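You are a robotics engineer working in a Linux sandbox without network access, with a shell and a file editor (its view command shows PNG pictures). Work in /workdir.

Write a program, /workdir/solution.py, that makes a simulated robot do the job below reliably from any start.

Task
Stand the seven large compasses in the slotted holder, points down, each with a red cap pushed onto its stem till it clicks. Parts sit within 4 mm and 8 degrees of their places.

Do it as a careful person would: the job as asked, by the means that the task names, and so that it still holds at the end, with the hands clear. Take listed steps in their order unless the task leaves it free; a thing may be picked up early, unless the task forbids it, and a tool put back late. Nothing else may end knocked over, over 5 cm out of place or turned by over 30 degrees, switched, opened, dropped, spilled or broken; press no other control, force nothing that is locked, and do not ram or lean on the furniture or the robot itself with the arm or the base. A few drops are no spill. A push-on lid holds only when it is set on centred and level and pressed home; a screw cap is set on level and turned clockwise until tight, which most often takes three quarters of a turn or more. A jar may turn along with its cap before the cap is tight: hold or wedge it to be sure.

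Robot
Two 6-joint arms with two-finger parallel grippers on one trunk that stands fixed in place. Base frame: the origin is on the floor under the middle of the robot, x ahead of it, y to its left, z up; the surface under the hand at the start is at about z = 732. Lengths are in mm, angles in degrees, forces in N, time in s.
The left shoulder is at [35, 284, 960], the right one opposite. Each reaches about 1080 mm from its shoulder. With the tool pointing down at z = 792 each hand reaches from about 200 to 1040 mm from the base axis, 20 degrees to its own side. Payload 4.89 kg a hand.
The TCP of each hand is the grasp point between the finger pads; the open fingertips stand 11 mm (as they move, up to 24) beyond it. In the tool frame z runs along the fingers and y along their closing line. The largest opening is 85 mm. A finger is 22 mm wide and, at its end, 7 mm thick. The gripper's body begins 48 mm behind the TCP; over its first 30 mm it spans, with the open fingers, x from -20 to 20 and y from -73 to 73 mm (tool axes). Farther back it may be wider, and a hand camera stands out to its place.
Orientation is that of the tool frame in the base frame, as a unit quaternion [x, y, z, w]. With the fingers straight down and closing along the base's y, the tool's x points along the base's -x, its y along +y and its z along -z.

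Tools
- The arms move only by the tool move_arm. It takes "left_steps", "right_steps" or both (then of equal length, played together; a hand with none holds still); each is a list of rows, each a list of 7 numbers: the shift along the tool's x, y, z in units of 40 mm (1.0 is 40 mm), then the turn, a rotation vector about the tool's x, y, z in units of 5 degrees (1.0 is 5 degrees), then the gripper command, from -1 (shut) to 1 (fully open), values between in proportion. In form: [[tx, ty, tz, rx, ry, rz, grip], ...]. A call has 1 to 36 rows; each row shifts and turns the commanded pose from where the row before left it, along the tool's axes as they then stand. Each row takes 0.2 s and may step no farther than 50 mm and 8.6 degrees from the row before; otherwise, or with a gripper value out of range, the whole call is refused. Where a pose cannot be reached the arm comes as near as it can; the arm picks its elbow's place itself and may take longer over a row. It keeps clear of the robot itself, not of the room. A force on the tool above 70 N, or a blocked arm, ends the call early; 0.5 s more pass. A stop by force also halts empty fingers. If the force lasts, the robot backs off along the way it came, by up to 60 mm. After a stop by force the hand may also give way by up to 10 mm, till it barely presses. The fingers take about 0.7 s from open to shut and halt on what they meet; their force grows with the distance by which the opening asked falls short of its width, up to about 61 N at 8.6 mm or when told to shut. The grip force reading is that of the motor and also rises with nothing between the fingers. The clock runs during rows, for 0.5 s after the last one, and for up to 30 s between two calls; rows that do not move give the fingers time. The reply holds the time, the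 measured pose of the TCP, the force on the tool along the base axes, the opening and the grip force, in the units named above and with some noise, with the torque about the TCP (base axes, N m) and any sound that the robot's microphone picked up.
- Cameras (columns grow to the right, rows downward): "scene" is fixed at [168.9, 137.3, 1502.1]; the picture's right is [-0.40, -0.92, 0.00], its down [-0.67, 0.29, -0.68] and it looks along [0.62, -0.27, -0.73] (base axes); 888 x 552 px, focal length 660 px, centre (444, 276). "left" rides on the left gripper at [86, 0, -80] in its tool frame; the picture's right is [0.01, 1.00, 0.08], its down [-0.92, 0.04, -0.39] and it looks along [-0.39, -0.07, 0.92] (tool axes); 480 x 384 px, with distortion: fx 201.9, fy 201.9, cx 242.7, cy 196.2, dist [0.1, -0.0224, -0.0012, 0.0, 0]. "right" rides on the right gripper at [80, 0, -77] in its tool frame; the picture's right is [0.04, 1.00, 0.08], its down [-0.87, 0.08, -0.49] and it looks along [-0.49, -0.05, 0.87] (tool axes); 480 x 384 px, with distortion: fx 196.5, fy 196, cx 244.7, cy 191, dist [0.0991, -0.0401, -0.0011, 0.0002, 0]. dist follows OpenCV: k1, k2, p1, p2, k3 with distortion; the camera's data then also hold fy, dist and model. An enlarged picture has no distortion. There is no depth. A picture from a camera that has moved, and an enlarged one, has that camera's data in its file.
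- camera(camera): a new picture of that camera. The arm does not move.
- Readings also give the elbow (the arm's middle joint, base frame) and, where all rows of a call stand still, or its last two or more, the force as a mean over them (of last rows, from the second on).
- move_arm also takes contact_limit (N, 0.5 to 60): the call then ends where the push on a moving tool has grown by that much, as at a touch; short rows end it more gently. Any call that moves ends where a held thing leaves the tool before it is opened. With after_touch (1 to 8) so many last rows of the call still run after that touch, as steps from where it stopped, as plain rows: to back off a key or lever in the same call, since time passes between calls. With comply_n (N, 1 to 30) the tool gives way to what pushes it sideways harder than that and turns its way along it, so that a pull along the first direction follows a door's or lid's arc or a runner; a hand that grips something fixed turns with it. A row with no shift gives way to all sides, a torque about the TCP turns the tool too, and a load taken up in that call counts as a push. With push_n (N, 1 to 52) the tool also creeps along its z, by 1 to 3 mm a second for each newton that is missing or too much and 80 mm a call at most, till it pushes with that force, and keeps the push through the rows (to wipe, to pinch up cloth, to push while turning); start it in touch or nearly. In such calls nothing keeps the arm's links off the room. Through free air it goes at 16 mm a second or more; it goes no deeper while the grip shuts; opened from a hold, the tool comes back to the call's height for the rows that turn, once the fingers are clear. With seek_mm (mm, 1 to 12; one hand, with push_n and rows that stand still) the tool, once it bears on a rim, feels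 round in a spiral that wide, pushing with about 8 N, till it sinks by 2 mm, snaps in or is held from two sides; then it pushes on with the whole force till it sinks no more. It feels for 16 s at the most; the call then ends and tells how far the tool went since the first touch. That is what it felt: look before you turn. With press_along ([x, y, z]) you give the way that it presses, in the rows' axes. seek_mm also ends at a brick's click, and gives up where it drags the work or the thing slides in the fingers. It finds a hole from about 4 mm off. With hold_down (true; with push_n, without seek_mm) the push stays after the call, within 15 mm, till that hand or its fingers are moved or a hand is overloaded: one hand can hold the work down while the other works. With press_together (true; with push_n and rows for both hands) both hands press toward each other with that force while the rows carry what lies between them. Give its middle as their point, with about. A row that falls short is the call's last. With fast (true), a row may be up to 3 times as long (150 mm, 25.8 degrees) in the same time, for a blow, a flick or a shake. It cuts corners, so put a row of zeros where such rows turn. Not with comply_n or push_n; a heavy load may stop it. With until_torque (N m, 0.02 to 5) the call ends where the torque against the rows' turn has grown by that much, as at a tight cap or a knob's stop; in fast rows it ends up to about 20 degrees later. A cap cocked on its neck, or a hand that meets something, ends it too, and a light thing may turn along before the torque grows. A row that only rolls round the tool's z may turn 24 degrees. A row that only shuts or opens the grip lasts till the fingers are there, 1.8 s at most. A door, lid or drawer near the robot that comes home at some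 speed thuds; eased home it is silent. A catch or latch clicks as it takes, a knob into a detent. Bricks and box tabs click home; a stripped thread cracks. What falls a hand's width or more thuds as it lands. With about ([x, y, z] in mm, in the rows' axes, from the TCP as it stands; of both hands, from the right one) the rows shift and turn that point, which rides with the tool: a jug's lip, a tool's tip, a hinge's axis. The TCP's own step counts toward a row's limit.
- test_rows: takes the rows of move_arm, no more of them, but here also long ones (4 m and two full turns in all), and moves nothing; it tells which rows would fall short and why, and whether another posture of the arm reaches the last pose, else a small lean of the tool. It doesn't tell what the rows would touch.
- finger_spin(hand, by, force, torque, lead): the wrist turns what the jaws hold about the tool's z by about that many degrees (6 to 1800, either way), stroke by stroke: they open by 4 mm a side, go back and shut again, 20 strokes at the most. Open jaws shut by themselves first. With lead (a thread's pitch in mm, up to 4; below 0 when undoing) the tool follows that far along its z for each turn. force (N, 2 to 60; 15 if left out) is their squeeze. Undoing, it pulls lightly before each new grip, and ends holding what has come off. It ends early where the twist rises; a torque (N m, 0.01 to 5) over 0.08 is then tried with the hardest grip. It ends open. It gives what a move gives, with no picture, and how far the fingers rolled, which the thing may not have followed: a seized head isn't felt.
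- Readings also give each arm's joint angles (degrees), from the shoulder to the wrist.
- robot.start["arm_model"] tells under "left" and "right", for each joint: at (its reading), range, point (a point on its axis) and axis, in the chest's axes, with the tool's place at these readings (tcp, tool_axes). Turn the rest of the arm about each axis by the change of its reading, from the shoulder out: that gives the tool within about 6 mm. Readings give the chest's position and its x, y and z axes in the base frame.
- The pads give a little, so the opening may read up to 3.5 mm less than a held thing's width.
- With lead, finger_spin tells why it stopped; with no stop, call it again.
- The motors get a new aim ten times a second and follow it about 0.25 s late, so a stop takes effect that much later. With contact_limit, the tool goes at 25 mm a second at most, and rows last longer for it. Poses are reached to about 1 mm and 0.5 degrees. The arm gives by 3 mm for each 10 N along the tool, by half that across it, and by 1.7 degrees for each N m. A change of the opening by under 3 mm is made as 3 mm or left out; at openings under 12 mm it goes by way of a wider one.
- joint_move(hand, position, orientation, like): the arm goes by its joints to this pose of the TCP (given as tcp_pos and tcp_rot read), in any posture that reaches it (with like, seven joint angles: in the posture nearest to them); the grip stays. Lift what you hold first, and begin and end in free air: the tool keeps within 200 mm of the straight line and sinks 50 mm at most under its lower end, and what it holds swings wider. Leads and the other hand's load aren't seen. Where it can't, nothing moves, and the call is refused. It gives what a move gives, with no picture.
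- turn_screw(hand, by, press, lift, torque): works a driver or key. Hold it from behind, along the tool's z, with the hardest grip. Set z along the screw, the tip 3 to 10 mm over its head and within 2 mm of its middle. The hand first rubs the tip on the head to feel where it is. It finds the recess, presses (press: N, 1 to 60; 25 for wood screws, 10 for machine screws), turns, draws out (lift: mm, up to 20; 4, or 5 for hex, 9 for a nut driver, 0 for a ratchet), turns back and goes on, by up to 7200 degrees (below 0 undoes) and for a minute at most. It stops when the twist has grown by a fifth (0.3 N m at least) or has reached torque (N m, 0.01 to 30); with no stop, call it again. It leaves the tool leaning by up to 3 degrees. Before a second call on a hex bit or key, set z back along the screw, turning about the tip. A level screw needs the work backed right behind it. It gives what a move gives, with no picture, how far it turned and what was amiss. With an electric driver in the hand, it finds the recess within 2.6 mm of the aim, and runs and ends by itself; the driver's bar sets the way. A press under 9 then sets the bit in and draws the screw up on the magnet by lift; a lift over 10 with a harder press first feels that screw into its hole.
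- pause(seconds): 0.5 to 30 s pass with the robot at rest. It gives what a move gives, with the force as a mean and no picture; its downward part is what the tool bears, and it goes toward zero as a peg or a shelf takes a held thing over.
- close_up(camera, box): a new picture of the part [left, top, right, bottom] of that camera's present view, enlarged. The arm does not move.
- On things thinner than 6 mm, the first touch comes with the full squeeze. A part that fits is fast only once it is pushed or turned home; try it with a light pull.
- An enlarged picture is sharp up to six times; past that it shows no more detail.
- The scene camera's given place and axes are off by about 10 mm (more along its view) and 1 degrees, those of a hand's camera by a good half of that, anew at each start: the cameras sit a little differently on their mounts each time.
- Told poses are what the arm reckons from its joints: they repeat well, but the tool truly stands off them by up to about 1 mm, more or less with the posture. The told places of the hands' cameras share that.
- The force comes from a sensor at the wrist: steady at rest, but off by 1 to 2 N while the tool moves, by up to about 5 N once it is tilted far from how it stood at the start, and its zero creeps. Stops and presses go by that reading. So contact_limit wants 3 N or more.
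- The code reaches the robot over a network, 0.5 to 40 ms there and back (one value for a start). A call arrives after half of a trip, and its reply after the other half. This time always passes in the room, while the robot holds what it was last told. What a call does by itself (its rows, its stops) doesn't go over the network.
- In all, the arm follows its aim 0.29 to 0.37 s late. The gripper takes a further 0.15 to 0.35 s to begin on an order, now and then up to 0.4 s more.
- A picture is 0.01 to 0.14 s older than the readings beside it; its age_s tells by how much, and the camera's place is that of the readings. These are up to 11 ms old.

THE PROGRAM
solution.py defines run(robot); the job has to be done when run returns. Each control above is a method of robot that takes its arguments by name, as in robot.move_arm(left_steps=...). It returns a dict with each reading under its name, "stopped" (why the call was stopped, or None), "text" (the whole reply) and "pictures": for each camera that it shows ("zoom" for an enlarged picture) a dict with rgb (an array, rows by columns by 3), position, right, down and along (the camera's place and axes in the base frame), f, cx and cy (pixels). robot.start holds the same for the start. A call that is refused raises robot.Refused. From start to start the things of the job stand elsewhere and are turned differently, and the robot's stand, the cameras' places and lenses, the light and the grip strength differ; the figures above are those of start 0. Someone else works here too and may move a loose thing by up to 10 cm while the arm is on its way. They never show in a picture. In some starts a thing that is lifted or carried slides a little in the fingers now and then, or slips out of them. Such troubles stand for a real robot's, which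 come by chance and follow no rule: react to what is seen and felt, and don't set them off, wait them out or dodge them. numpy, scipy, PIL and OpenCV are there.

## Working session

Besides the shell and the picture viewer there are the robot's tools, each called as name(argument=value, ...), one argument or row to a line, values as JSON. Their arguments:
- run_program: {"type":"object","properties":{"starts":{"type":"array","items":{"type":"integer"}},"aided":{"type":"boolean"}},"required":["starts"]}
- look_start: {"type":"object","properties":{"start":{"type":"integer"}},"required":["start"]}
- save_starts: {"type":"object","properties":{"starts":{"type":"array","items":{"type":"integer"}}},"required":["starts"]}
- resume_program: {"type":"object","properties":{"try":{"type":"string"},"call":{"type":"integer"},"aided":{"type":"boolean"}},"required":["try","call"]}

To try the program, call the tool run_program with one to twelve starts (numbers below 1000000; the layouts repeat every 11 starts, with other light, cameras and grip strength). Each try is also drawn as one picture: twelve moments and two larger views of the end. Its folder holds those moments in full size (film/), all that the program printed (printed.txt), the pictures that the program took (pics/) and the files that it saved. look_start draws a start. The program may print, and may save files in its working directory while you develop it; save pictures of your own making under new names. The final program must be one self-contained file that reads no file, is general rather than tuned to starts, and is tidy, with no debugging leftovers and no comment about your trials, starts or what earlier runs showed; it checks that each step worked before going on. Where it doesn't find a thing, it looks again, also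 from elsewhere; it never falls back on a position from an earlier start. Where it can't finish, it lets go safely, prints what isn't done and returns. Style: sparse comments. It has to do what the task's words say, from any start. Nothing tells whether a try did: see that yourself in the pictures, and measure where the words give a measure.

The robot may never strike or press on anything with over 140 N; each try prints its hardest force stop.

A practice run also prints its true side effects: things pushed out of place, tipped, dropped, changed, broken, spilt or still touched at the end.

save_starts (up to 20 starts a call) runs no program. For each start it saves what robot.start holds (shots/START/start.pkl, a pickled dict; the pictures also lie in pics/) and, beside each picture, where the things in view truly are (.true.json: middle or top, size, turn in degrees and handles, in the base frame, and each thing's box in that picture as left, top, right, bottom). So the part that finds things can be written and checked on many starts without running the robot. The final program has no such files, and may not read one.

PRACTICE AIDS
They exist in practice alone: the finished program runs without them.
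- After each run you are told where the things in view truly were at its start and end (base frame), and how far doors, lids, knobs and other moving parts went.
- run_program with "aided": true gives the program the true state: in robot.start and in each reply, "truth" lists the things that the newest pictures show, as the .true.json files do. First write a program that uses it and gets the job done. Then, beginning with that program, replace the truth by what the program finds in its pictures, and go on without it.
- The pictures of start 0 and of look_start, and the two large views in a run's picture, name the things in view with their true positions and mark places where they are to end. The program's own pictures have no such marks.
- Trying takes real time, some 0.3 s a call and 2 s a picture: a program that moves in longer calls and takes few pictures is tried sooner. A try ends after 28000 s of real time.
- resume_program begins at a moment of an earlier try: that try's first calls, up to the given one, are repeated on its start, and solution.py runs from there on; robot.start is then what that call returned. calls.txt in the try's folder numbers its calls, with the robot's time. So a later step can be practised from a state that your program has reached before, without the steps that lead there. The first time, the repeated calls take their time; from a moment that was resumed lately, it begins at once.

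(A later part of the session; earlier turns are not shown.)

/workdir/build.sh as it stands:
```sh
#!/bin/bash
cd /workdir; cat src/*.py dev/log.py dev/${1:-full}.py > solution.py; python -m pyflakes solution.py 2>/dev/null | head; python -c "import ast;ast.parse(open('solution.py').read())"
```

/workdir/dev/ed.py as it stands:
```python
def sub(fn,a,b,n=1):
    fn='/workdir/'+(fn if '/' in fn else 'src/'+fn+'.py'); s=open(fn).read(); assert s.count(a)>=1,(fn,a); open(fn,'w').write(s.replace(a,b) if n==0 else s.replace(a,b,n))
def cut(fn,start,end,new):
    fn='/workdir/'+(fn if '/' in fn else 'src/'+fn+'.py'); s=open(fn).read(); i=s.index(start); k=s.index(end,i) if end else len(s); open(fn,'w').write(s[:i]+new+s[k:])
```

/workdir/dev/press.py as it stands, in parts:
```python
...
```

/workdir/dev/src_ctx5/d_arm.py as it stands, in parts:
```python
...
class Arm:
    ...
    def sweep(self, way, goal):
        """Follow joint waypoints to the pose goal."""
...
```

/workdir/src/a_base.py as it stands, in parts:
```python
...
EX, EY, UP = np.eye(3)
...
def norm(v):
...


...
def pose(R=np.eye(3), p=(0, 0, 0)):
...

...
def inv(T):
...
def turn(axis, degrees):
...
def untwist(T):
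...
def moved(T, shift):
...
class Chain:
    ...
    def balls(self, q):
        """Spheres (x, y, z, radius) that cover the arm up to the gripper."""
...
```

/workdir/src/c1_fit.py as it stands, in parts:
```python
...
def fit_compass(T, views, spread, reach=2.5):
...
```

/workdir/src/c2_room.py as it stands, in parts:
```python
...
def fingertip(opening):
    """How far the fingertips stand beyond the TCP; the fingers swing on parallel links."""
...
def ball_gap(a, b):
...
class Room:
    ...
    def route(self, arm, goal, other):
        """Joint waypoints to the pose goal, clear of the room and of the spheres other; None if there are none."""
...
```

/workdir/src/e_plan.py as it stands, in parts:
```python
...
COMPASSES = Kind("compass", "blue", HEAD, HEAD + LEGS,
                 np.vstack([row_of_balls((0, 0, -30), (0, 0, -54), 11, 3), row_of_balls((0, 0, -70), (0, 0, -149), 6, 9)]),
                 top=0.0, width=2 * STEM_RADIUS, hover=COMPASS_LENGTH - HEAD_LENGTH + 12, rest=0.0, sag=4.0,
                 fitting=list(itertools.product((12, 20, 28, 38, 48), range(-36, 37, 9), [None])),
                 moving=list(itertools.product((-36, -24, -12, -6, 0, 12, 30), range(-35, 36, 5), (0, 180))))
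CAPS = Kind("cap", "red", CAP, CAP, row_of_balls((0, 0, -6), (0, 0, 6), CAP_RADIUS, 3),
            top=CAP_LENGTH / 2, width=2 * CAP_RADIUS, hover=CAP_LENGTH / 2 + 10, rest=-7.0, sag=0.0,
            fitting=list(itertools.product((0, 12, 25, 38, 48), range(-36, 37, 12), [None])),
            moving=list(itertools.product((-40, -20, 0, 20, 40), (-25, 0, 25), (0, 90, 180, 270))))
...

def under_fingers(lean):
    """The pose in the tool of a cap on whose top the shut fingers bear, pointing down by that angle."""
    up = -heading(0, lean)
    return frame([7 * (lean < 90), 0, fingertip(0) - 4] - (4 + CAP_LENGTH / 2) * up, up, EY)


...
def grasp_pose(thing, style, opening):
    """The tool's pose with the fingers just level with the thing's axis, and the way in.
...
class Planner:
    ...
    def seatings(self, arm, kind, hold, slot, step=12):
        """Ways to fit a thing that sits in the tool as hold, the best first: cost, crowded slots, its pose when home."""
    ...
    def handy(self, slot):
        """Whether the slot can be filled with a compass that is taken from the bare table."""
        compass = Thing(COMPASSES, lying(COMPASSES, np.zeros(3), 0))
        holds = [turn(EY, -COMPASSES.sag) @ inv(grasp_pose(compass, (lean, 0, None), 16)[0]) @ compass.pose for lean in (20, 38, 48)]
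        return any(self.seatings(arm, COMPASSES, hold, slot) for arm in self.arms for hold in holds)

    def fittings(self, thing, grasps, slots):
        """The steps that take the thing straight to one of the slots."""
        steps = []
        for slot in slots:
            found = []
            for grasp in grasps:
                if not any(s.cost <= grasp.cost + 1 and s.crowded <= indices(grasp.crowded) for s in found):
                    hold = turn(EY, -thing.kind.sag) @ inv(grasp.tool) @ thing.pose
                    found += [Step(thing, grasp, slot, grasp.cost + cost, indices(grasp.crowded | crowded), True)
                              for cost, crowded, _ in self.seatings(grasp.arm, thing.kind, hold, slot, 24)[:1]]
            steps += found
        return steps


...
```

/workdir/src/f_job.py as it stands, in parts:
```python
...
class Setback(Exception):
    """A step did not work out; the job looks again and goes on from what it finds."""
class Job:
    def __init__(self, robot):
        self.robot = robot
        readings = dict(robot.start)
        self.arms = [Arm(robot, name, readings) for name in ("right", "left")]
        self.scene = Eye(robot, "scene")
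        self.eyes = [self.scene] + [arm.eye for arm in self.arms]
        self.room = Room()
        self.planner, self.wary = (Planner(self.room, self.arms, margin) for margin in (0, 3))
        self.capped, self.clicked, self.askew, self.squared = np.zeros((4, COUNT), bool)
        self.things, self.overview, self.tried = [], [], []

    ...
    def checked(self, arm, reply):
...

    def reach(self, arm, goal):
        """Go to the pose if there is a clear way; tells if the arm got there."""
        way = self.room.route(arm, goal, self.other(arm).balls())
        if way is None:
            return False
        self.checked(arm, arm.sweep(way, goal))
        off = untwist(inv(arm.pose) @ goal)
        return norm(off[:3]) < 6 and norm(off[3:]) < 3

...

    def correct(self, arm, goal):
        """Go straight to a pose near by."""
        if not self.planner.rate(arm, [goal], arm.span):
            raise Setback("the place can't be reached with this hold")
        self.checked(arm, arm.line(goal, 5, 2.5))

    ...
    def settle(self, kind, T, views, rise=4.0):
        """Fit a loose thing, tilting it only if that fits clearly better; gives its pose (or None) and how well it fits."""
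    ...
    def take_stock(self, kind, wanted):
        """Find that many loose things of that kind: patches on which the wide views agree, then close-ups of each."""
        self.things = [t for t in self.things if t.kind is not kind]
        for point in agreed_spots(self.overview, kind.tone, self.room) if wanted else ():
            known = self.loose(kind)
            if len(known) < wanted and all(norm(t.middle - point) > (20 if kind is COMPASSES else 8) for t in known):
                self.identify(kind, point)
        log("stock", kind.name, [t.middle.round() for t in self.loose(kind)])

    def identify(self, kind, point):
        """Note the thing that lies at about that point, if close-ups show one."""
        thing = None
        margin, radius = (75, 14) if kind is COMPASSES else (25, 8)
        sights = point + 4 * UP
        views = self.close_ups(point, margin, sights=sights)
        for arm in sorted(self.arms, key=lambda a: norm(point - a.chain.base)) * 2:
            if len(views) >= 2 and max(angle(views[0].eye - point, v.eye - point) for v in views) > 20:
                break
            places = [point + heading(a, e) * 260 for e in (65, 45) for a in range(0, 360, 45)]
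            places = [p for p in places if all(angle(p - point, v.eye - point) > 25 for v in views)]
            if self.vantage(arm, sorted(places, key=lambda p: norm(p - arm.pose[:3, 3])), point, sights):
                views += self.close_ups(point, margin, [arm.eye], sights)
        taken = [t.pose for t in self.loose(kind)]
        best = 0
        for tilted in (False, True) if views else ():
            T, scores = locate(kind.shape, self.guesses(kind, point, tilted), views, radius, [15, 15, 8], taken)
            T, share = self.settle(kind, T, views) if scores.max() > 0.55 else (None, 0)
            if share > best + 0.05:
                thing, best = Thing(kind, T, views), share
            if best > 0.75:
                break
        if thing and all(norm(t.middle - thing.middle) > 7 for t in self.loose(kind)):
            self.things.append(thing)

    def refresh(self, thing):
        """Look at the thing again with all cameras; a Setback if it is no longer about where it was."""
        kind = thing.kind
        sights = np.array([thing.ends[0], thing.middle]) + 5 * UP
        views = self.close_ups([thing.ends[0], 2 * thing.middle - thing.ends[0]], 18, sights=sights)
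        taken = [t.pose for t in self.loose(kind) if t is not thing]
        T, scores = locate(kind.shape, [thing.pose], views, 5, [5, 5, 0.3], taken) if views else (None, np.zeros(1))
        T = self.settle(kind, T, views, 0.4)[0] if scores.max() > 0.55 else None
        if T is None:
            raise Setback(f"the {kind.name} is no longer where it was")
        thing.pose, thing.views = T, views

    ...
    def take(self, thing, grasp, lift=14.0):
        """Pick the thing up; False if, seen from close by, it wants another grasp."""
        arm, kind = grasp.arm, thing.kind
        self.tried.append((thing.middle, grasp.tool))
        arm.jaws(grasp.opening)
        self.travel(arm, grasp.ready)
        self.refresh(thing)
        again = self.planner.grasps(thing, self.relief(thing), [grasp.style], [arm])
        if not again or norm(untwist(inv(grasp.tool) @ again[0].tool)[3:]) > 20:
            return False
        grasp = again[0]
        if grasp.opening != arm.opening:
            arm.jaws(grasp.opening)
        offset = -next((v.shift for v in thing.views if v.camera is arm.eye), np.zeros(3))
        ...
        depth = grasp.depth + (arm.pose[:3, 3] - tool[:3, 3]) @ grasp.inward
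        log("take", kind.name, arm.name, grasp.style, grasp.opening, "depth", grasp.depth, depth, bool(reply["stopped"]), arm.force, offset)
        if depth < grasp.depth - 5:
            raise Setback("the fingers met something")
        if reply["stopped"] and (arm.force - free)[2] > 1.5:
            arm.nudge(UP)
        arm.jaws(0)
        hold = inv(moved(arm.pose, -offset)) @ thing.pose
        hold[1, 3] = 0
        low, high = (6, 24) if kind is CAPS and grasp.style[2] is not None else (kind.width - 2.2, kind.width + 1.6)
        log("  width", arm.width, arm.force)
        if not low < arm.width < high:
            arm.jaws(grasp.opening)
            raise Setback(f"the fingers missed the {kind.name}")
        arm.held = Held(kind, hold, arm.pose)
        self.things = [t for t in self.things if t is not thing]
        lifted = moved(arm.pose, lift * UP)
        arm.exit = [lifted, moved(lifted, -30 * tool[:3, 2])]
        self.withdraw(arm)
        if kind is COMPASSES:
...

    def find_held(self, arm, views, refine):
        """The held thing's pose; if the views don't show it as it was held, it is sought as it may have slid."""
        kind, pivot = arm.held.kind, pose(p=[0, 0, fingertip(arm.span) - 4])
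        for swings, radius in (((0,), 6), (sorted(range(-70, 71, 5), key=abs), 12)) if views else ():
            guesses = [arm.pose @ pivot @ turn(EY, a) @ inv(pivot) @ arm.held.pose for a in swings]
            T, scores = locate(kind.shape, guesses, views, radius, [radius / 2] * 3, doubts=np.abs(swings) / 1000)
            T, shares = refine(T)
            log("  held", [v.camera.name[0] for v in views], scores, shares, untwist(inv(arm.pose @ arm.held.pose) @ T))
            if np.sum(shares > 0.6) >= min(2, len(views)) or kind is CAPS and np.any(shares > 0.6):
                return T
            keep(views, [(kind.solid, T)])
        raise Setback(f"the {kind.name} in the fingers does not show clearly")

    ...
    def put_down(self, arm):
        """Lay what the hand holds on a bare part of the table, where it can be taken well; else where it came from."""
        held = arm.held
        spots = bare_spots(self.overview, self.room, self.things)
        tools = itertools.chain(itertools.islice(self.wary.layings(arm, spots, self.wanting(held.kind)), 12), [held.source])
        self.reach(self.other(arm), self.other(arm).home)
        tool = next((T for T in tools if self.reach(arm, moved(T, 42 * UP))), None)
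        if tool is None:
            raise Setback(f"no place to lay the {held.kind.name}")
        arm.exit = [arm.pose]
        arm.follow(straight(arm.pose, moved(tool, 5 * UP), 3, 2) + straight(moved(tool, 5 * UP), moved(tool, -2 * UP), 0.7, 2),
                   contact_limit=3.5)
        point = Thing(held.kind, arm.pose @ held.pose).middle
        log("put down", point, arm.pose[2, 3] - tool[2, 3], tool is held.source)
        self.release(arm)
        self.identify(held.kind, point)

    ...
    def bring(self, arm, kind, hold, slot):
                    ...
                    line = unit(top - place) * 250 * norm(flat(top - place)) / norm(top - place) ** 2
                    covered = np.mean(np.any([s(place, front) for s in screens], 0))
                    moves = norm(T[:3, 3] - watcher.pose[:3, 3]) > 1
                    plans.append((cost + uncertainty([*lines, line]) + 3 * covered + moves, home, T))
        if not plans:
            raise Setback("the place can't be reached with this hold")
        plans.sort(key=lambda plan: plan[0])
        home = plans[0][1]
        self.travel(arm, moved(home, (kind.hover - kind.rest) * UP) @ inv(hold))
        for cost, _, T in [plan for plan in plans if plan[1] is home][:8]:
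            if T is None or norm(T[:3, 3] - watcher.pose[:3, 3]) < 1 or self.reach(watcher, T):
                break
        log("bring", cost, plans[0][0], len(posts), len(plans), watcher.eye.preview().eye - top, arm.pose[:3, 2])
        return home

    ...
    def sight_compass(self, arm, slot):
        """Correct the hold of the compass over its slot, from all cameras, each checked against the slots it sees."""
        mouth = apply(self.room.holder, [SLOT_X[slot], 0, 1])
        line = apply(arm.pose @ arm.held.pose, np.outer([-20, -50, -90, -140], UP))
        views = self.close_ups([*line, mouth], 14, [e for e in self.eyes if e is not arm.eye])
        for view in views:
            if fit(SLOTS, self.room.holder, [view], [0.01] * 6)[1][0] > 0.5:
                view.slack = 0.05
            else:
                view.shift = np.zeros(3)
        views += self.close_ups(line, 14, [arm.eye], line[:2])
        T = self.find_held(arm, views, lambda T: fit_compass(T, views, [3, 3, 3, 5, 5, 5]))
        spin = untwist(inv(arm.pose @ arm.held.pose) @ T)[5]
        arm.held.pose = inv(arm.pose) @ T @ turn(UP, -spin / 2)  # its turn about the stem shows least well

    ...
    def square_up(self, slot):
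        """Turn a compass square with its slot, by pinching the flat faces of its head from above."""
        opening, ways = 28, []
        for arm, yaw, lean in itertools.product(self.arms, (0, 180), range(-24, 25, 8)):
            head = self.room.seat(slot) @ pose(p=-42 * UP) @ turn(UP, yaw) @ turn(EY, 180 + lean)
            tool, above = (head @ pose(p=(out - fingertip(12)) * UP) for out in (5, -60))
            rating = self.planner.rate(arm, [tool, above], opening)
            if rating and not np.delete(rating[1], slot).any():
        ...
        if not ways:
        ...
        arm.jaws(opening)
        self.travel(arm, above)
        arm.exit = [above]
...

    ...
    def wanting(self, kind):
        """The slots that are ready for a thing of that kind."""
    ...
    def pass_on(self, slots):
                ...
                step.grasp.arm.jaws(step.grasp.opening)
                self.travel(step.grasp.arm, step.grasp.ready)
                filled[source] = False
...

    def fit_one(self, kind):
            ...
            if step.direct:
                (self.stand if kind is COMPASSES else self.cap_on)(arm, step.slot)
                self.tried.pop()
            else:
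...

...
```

View /tmp/m2.png

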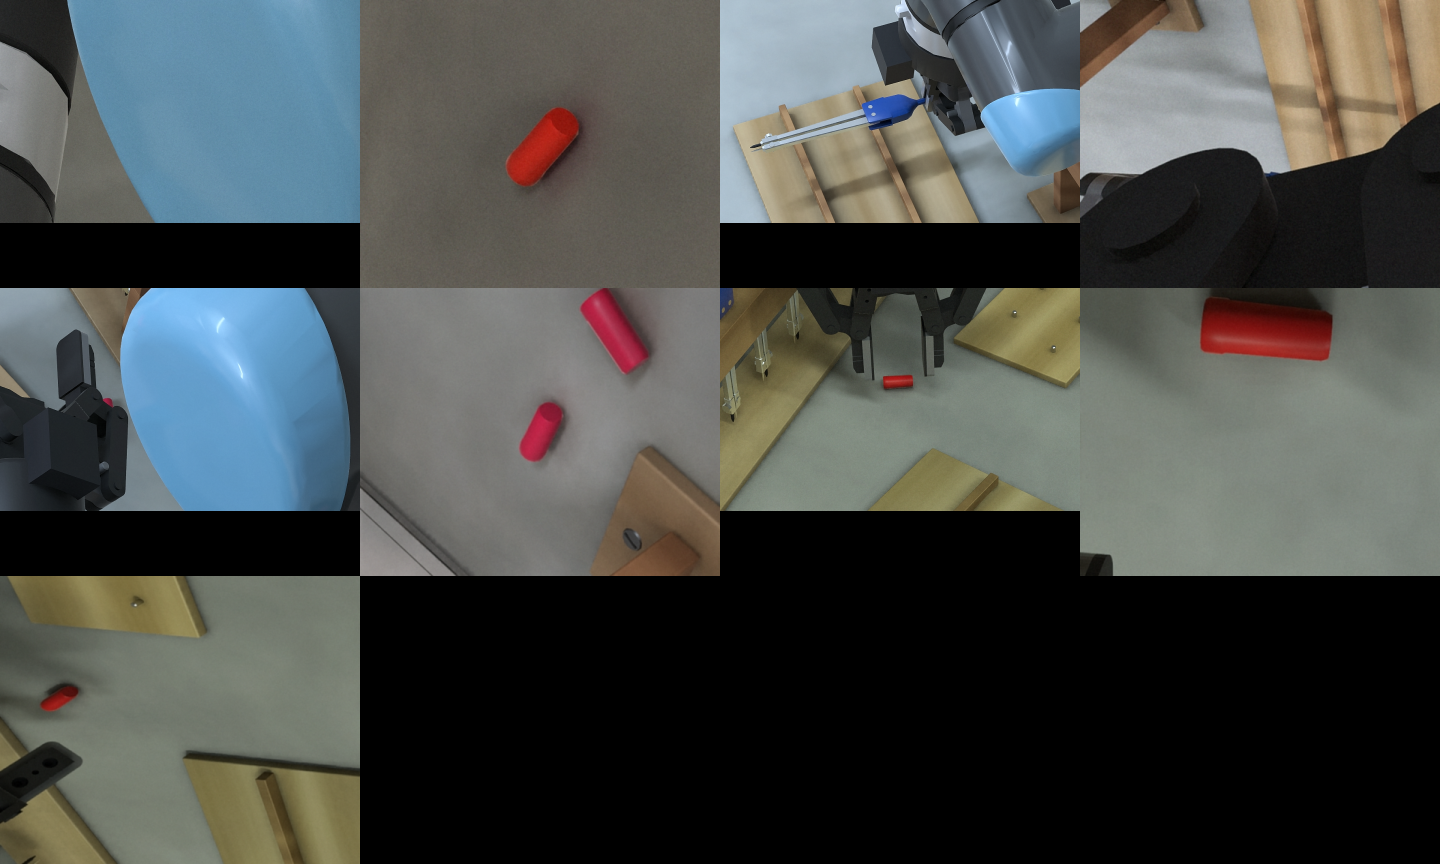

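```bash
cd /workdir && cat > /tmp/e.py <<'E'
exec(open('dev/ed.py').read())
cut('f_job','    def reach(self','    def correct(self','''    def reach(self, arm, goal, *then):
        """Go to the goal if there is a clear way and the other arm is clear of the poses that follow; tells if it got there."""
        here, other = arm.pose, self.other(arm).balls()
        if any(q is None or ball_gap(arm.balls(q), other) < 45 for q in map(arm.chain.solve, then)):
            return False
        way = self.room.route(arm, goal, other)
        if way is None:
            return False
        self.trail.append((arm, here))
        self.checked(arm, arm.sweep(way, goal))
        off = untwist(inv(arm.pose) @ goal)
        return norm(off[:3]) < 6 and norm(off[3:]) < 3

    def travel(self, arm, goal, *then):
        """Go to the goal; the arms make way for each other, or go back as they came, if they have to."""
        moves = [(a, T) for a in (self.other(arm), arm) for T in a.parks] + self.trail[:-7:-1]
        while not self.reach(arm, goal, *then):
            made = next((move for move in moves if self.reach(*move)), None)
            if made is None:
                raise Setback("no clear way")
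            moves = [move for move in moves if move is not made]

''')
sub('f_job','self.things, self.overview, self.tried = [], [], []','self.things, self.overview, self.tried, self.trail = [], [], [], []')
sub('f_job','self.travel(arm, grasp.ready)','self.travel(arm, grasp.ready, grasp.tool)')
sub('f_job','self.travel(step.grasp.arm, step.grasp.ready)','self.travel(step.grasp.arm, step.grasp.ready, moved(step.grasp.tool, COMPASSES.hover * UP))')
sub('f_job','self.travel(arm, above)','self.travel(arm, above, tool)')
sub('f_job','self.travel(arm, moved(home, (kind.hover - kind.rest) * UP) @ inv(hold))','self.travel(arm, moved(home, (kind.hover - kind.rest) * UP) @ inv(hold), home @ inv(hold))')
sub('f_job','''        T = self.settle(kind, T, views, 0.4)[0] if scores.max() > 0.55 else None
''','''        views = [view for view, score in zip(views, scores) if score > 0.5]
        T = self.settle(kind, T, views, 0.4)[0] if scores.max() > 0.55 else None
''')
sub('f_job','def find_held(self, arm, views, refine):','def find_held(self, arm, views, refine, witnesses=1):')
sub('f_job','if np.sum(shares > 0.6) >= min(2, len(views)) or kind is CAPS and np.any(shares > 0.6):','if np.sum(shares > 0.6) >= min(witnesses, len(views)):')
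sub('f_job','lambda T: fit_compass(T, views, [3, 3, 3, 5, 5, 5]))','lambda T: fit_compass(T, views, [3, 3, 3, 5, 5, 5]), 2)')
sub('f_job','''    def identify(self, kind, point):
        """Note the thing that lies at about that point, if close-ups show one."""
        thing = None
        margin, radius = (75, 14) if kind is COMPASSES else (25, 8)
''','''    def identify(self, kind, point, radius):
        """Note the thing that lies within that radius of the point, if close-ups show one."""
        thing = None
        margin = radius + (60 if kind is COMPASSES else 17)
''')
sub('f_job','self.identify(kind, point)','self.identify(kind, point, 14 if kind is COMPASSES else 8)')
sub('f_job','self.identify(held.kind, point)','self.identify(held.kind, point, 25)')
sub('f_job','''        hold[1, 3] = 0
''','''        hold[1, 3] = 0
        if grasp.style[2] is None:
            hold = swung(hold, -kind.sag * norm(thing.pose[:2, 2]))
''')
sub('f_job','''        kind, pivot = arm.held.kind, pose(p=[0, 0, fingertip(arm.span) - 4])
''','''        kind = arm.held.kind
''')
sub('f_job','[arm.pose @ pivot @ turn(EY, a) @ inv(pivot) @ arm.held.pose for a in swings]','[arm.pose @ swung(arm.held.pose, a) for a in swings]')
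sub('e_plan','def under_fingers','''def swung(hold, degrees):
    """A pose in the tool, turned about the ends of the pads."""
    pivot = pose(p=(fingertip(6) - 4) * UP)
    return pivot @ turn(EY, degrees) @ inv(pivot) @ hold


def under_fingers''')
sub('e_plan','hold = turn(EY, -thing.kind.sag) @ inv(grasp.tool) @ thing.pose','hold = swung(inv(grasp.tool) @ thing.pose, -thing.kind.sag * norm(thing.pose[:2, 2]))')
sub('e_plan','[turn(EY, -COMPASSES.sag) @ inv(grasp_pose(compass, (lean, 0, None), 16)[0]) @ compass.pose for lean','[swung(inv(grasp_pose(compass, (lean, 0, None), 16)[0]) @ compass.pose, -COMPASSES.sag) for lean')
sub('f_job','''                (self.stand if kind is COMPASSES else self.cap_on)(arm, step.slot)
''','''                slots = [s for s in (step.slot, *self.wanting(kind)) if self.planner.seatings(arm, kind, arm.held.pose, s)]
                (self.stand if kind is COMPASSES else self.cap_on)(arm, slots[0] if slots else step.slot)
''')
E
python /tmp/e.py; ./build.sh; python dev/press.py 031 | cut -c1-200 | grep -E "runs|D.*D"; grep -h -A1 "width" runs/031_*/log.txt | grep "held \[r\]\|held \[l\]" | awk '{print $10}' | sort -n | awk '{printf "%s ",$1}'
```

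```text
runs/031_start14/log.txt
runs/031_start15/log.txt
runs/031_start17/log.txt
c542 l 25,0 d1.36 |D -12.50 -0.57 F1.10 H -3.57:2 7 9 12 |D -12.50 -1.77 F0.80 H -4.27:-0 2 0 1 -13:3 -15:4 * -17:7
runs/031_start18/log.txt
c384 l 38,0 d2.49 |D -11.00 6.75 F-11.60 H -3.30:1 5 10 14 16 |D -11.00 6.94 F-10.60 H 0.09:7 12 |D -9.50 5.87 F-10.70 H -4.31:0 1 2 4 -12:1 -16:5 * -17:7
c518 l 25,0 d3.03 |D -11.00 6.05 F-14.40 H -3.62:0 3 7 10 14 |D -9.50 5.50 F-11.00 H -4.58:2 3 8 11 14 |D -9.50 6.03 F-11.10 H -4.07:0 1 1 3 -13:3 * -15:4
runs/031_start22/log.txt
runs/031_start27/log.txt
c631 r 38,0 d3.86 |D -11.00 6.38 F-10.20 H 0.47:8 |D -9.50 5.86 F-10.10 H -4.65:0 1 0 0 -14:2 -16:7 -16:14 -16:21 -16:28 -16:35 * -16:40
0.61 0.82 1.03 1.10 1.13 1.24 1.28 1.42 1.46 1.48 1.52 1.57 1.63 1.72 1.75 1.76 1.78 1.80 1.81 1.83 1.84 1.91 1.96 2.19 2.22 2.26 2.26 2.27 2.34 2.35 2.38 2.45 2.57 2.59 2.61 2.71 2.72 2.75 3.00 3.03 3.08 3.08 3.12 3.25 3.33 3.46 3.47 3.47 3.49 3.52 3.54 3.73 4.15 4.57 4.71 4.75 5.45 5.60 6.15 6.70 7.97 9.18 9.72 
```

```bash
cd /workdir && sed -i 's/sag=4.0/sag=3.0/' src/e_plan.py && awk '{n=substr($1,2)+0} (n>=387&&n<=406)||(n>=521&&n<=572)' runs/031_start18/log.txt | grep -vE "stem" | cut -d' ' -f1,3- | cut -c1-130
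```

```text
c388 bring 3.74 3.74 91 25 [-235 53.00 -0.30] [0.05 -0.78 -0.62]
c391   held [s r l] [0.50 0.64 0.80] [nan 1.00 0.67] [1.61 0.22 -0.38 -0.18 -0.00 -0.00]
c391   off [1.57 0.77 -0.67] 0.19
c396   drag [-0.00 -1.00 -0.00] 0 -11.00 [-0.28 6.75 -0.66] [1.90 -11.60 1.20]
c397   hook [0.41 0.08 -3.30] [-0.10 -0.30 1.30]
c398    press -3.30 [0.00 0.00 5.30] 9.30
c399    press -3.43 [-0.10 0.40 10.40] 9.30
c400    press -3.57 [0.00 0.40 13.60] 9.30
c401    press -3.55 [0.60 -0.10 16.20] 9.30
c523 bring 4.92 4.92 89 17 [-323 71.77 -0.28] [0.07 -0.90 -0.43]
c526   held [s r l] [0.50 0.61 0.82] [nan 1.00 1.00] [0.59 -0.59 -0.03 -0.44 -0.00 -0.00]
c526   off [0.91 -0.72 -0.00] 0.54
c531   drag [-0.00 -1.00 -0.00] 0 -11.00 [-1.18 6.05 -1.09] [2.30 -14.40 2.60]
c532   hook [0.23 0.11 -3.62] [0.40 0.20 0.10]
c533    press -3.62 [0.20 0.20 3.00] 9.30
c534    press -5.41 [0.50 -0.20 7.30] 9.30
c535    press -5.51 [0.00 1.00 10.20] 9.30
c536    press -5.46 [0.90 -0.50 13.50] 9.30
c543   held [s r l] [0.50 0.61 0.82] [nan 1.00 1.00] [-0.30 -0.28 0.32 -0.51 -0.00 0.00]
c543   off [-0.57 -0.11 -0.91] 0.40
c547   drag [-0.00 -1.00 -0.00] 0.90 -9.50 [-0.25 5.50 -0.26] [1.90 -11.00 4.90]
c548   hook [0.46 -0.03 -4.58] [-0.90 0.00 2.50]
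c549    press -4.58 [-1.70 0.30 3.30] 9.30
c550    press -6.60 [-1.80 -0.10 7.60] 9.30
c551    press -6.63 [-1.50 1.20 10.70] 9.30
c552    press -6.60 [-1.50 1.20 13.80] 9.30
c557   held [s r l] [0.50 0.60 0.83] [nan 1.00 1.00] [-0.31 0.58 0.08 -0.48 -0.00 -0.00]
c557   off [1.38 0.60 0.05] 0.52
c561   drag [-0.00 -1.00 -0.00] -0.90 -9.50 [-1.34 6.03 -0.62] [1.20 -11.10 2.10]
c562   hook [-0.32 0.36 -4.07] [-0.20 -0.70 0.40]
c563    press -4.07 [-0.50 -0.50 1.20] 9.30
c564    press -6.87 [-0.20 -1.10 1.30] 9.30
c565    press -10.25 [-0.20 -0.40 2.80] 9.30
c566    press -12.73 [0.10 -0.80 3.40] 9.30
c567    TEXT [heard: snap]
c567    press -14.93 [-0.30 -0.80 4.50] 9.30
```

```bash
cd /workdir && ./build.sh; free -m | head -2
```

```text
               total        used        free      shared  buff/cache   available
Mem:            3983         393        3379          13         454        3590
```

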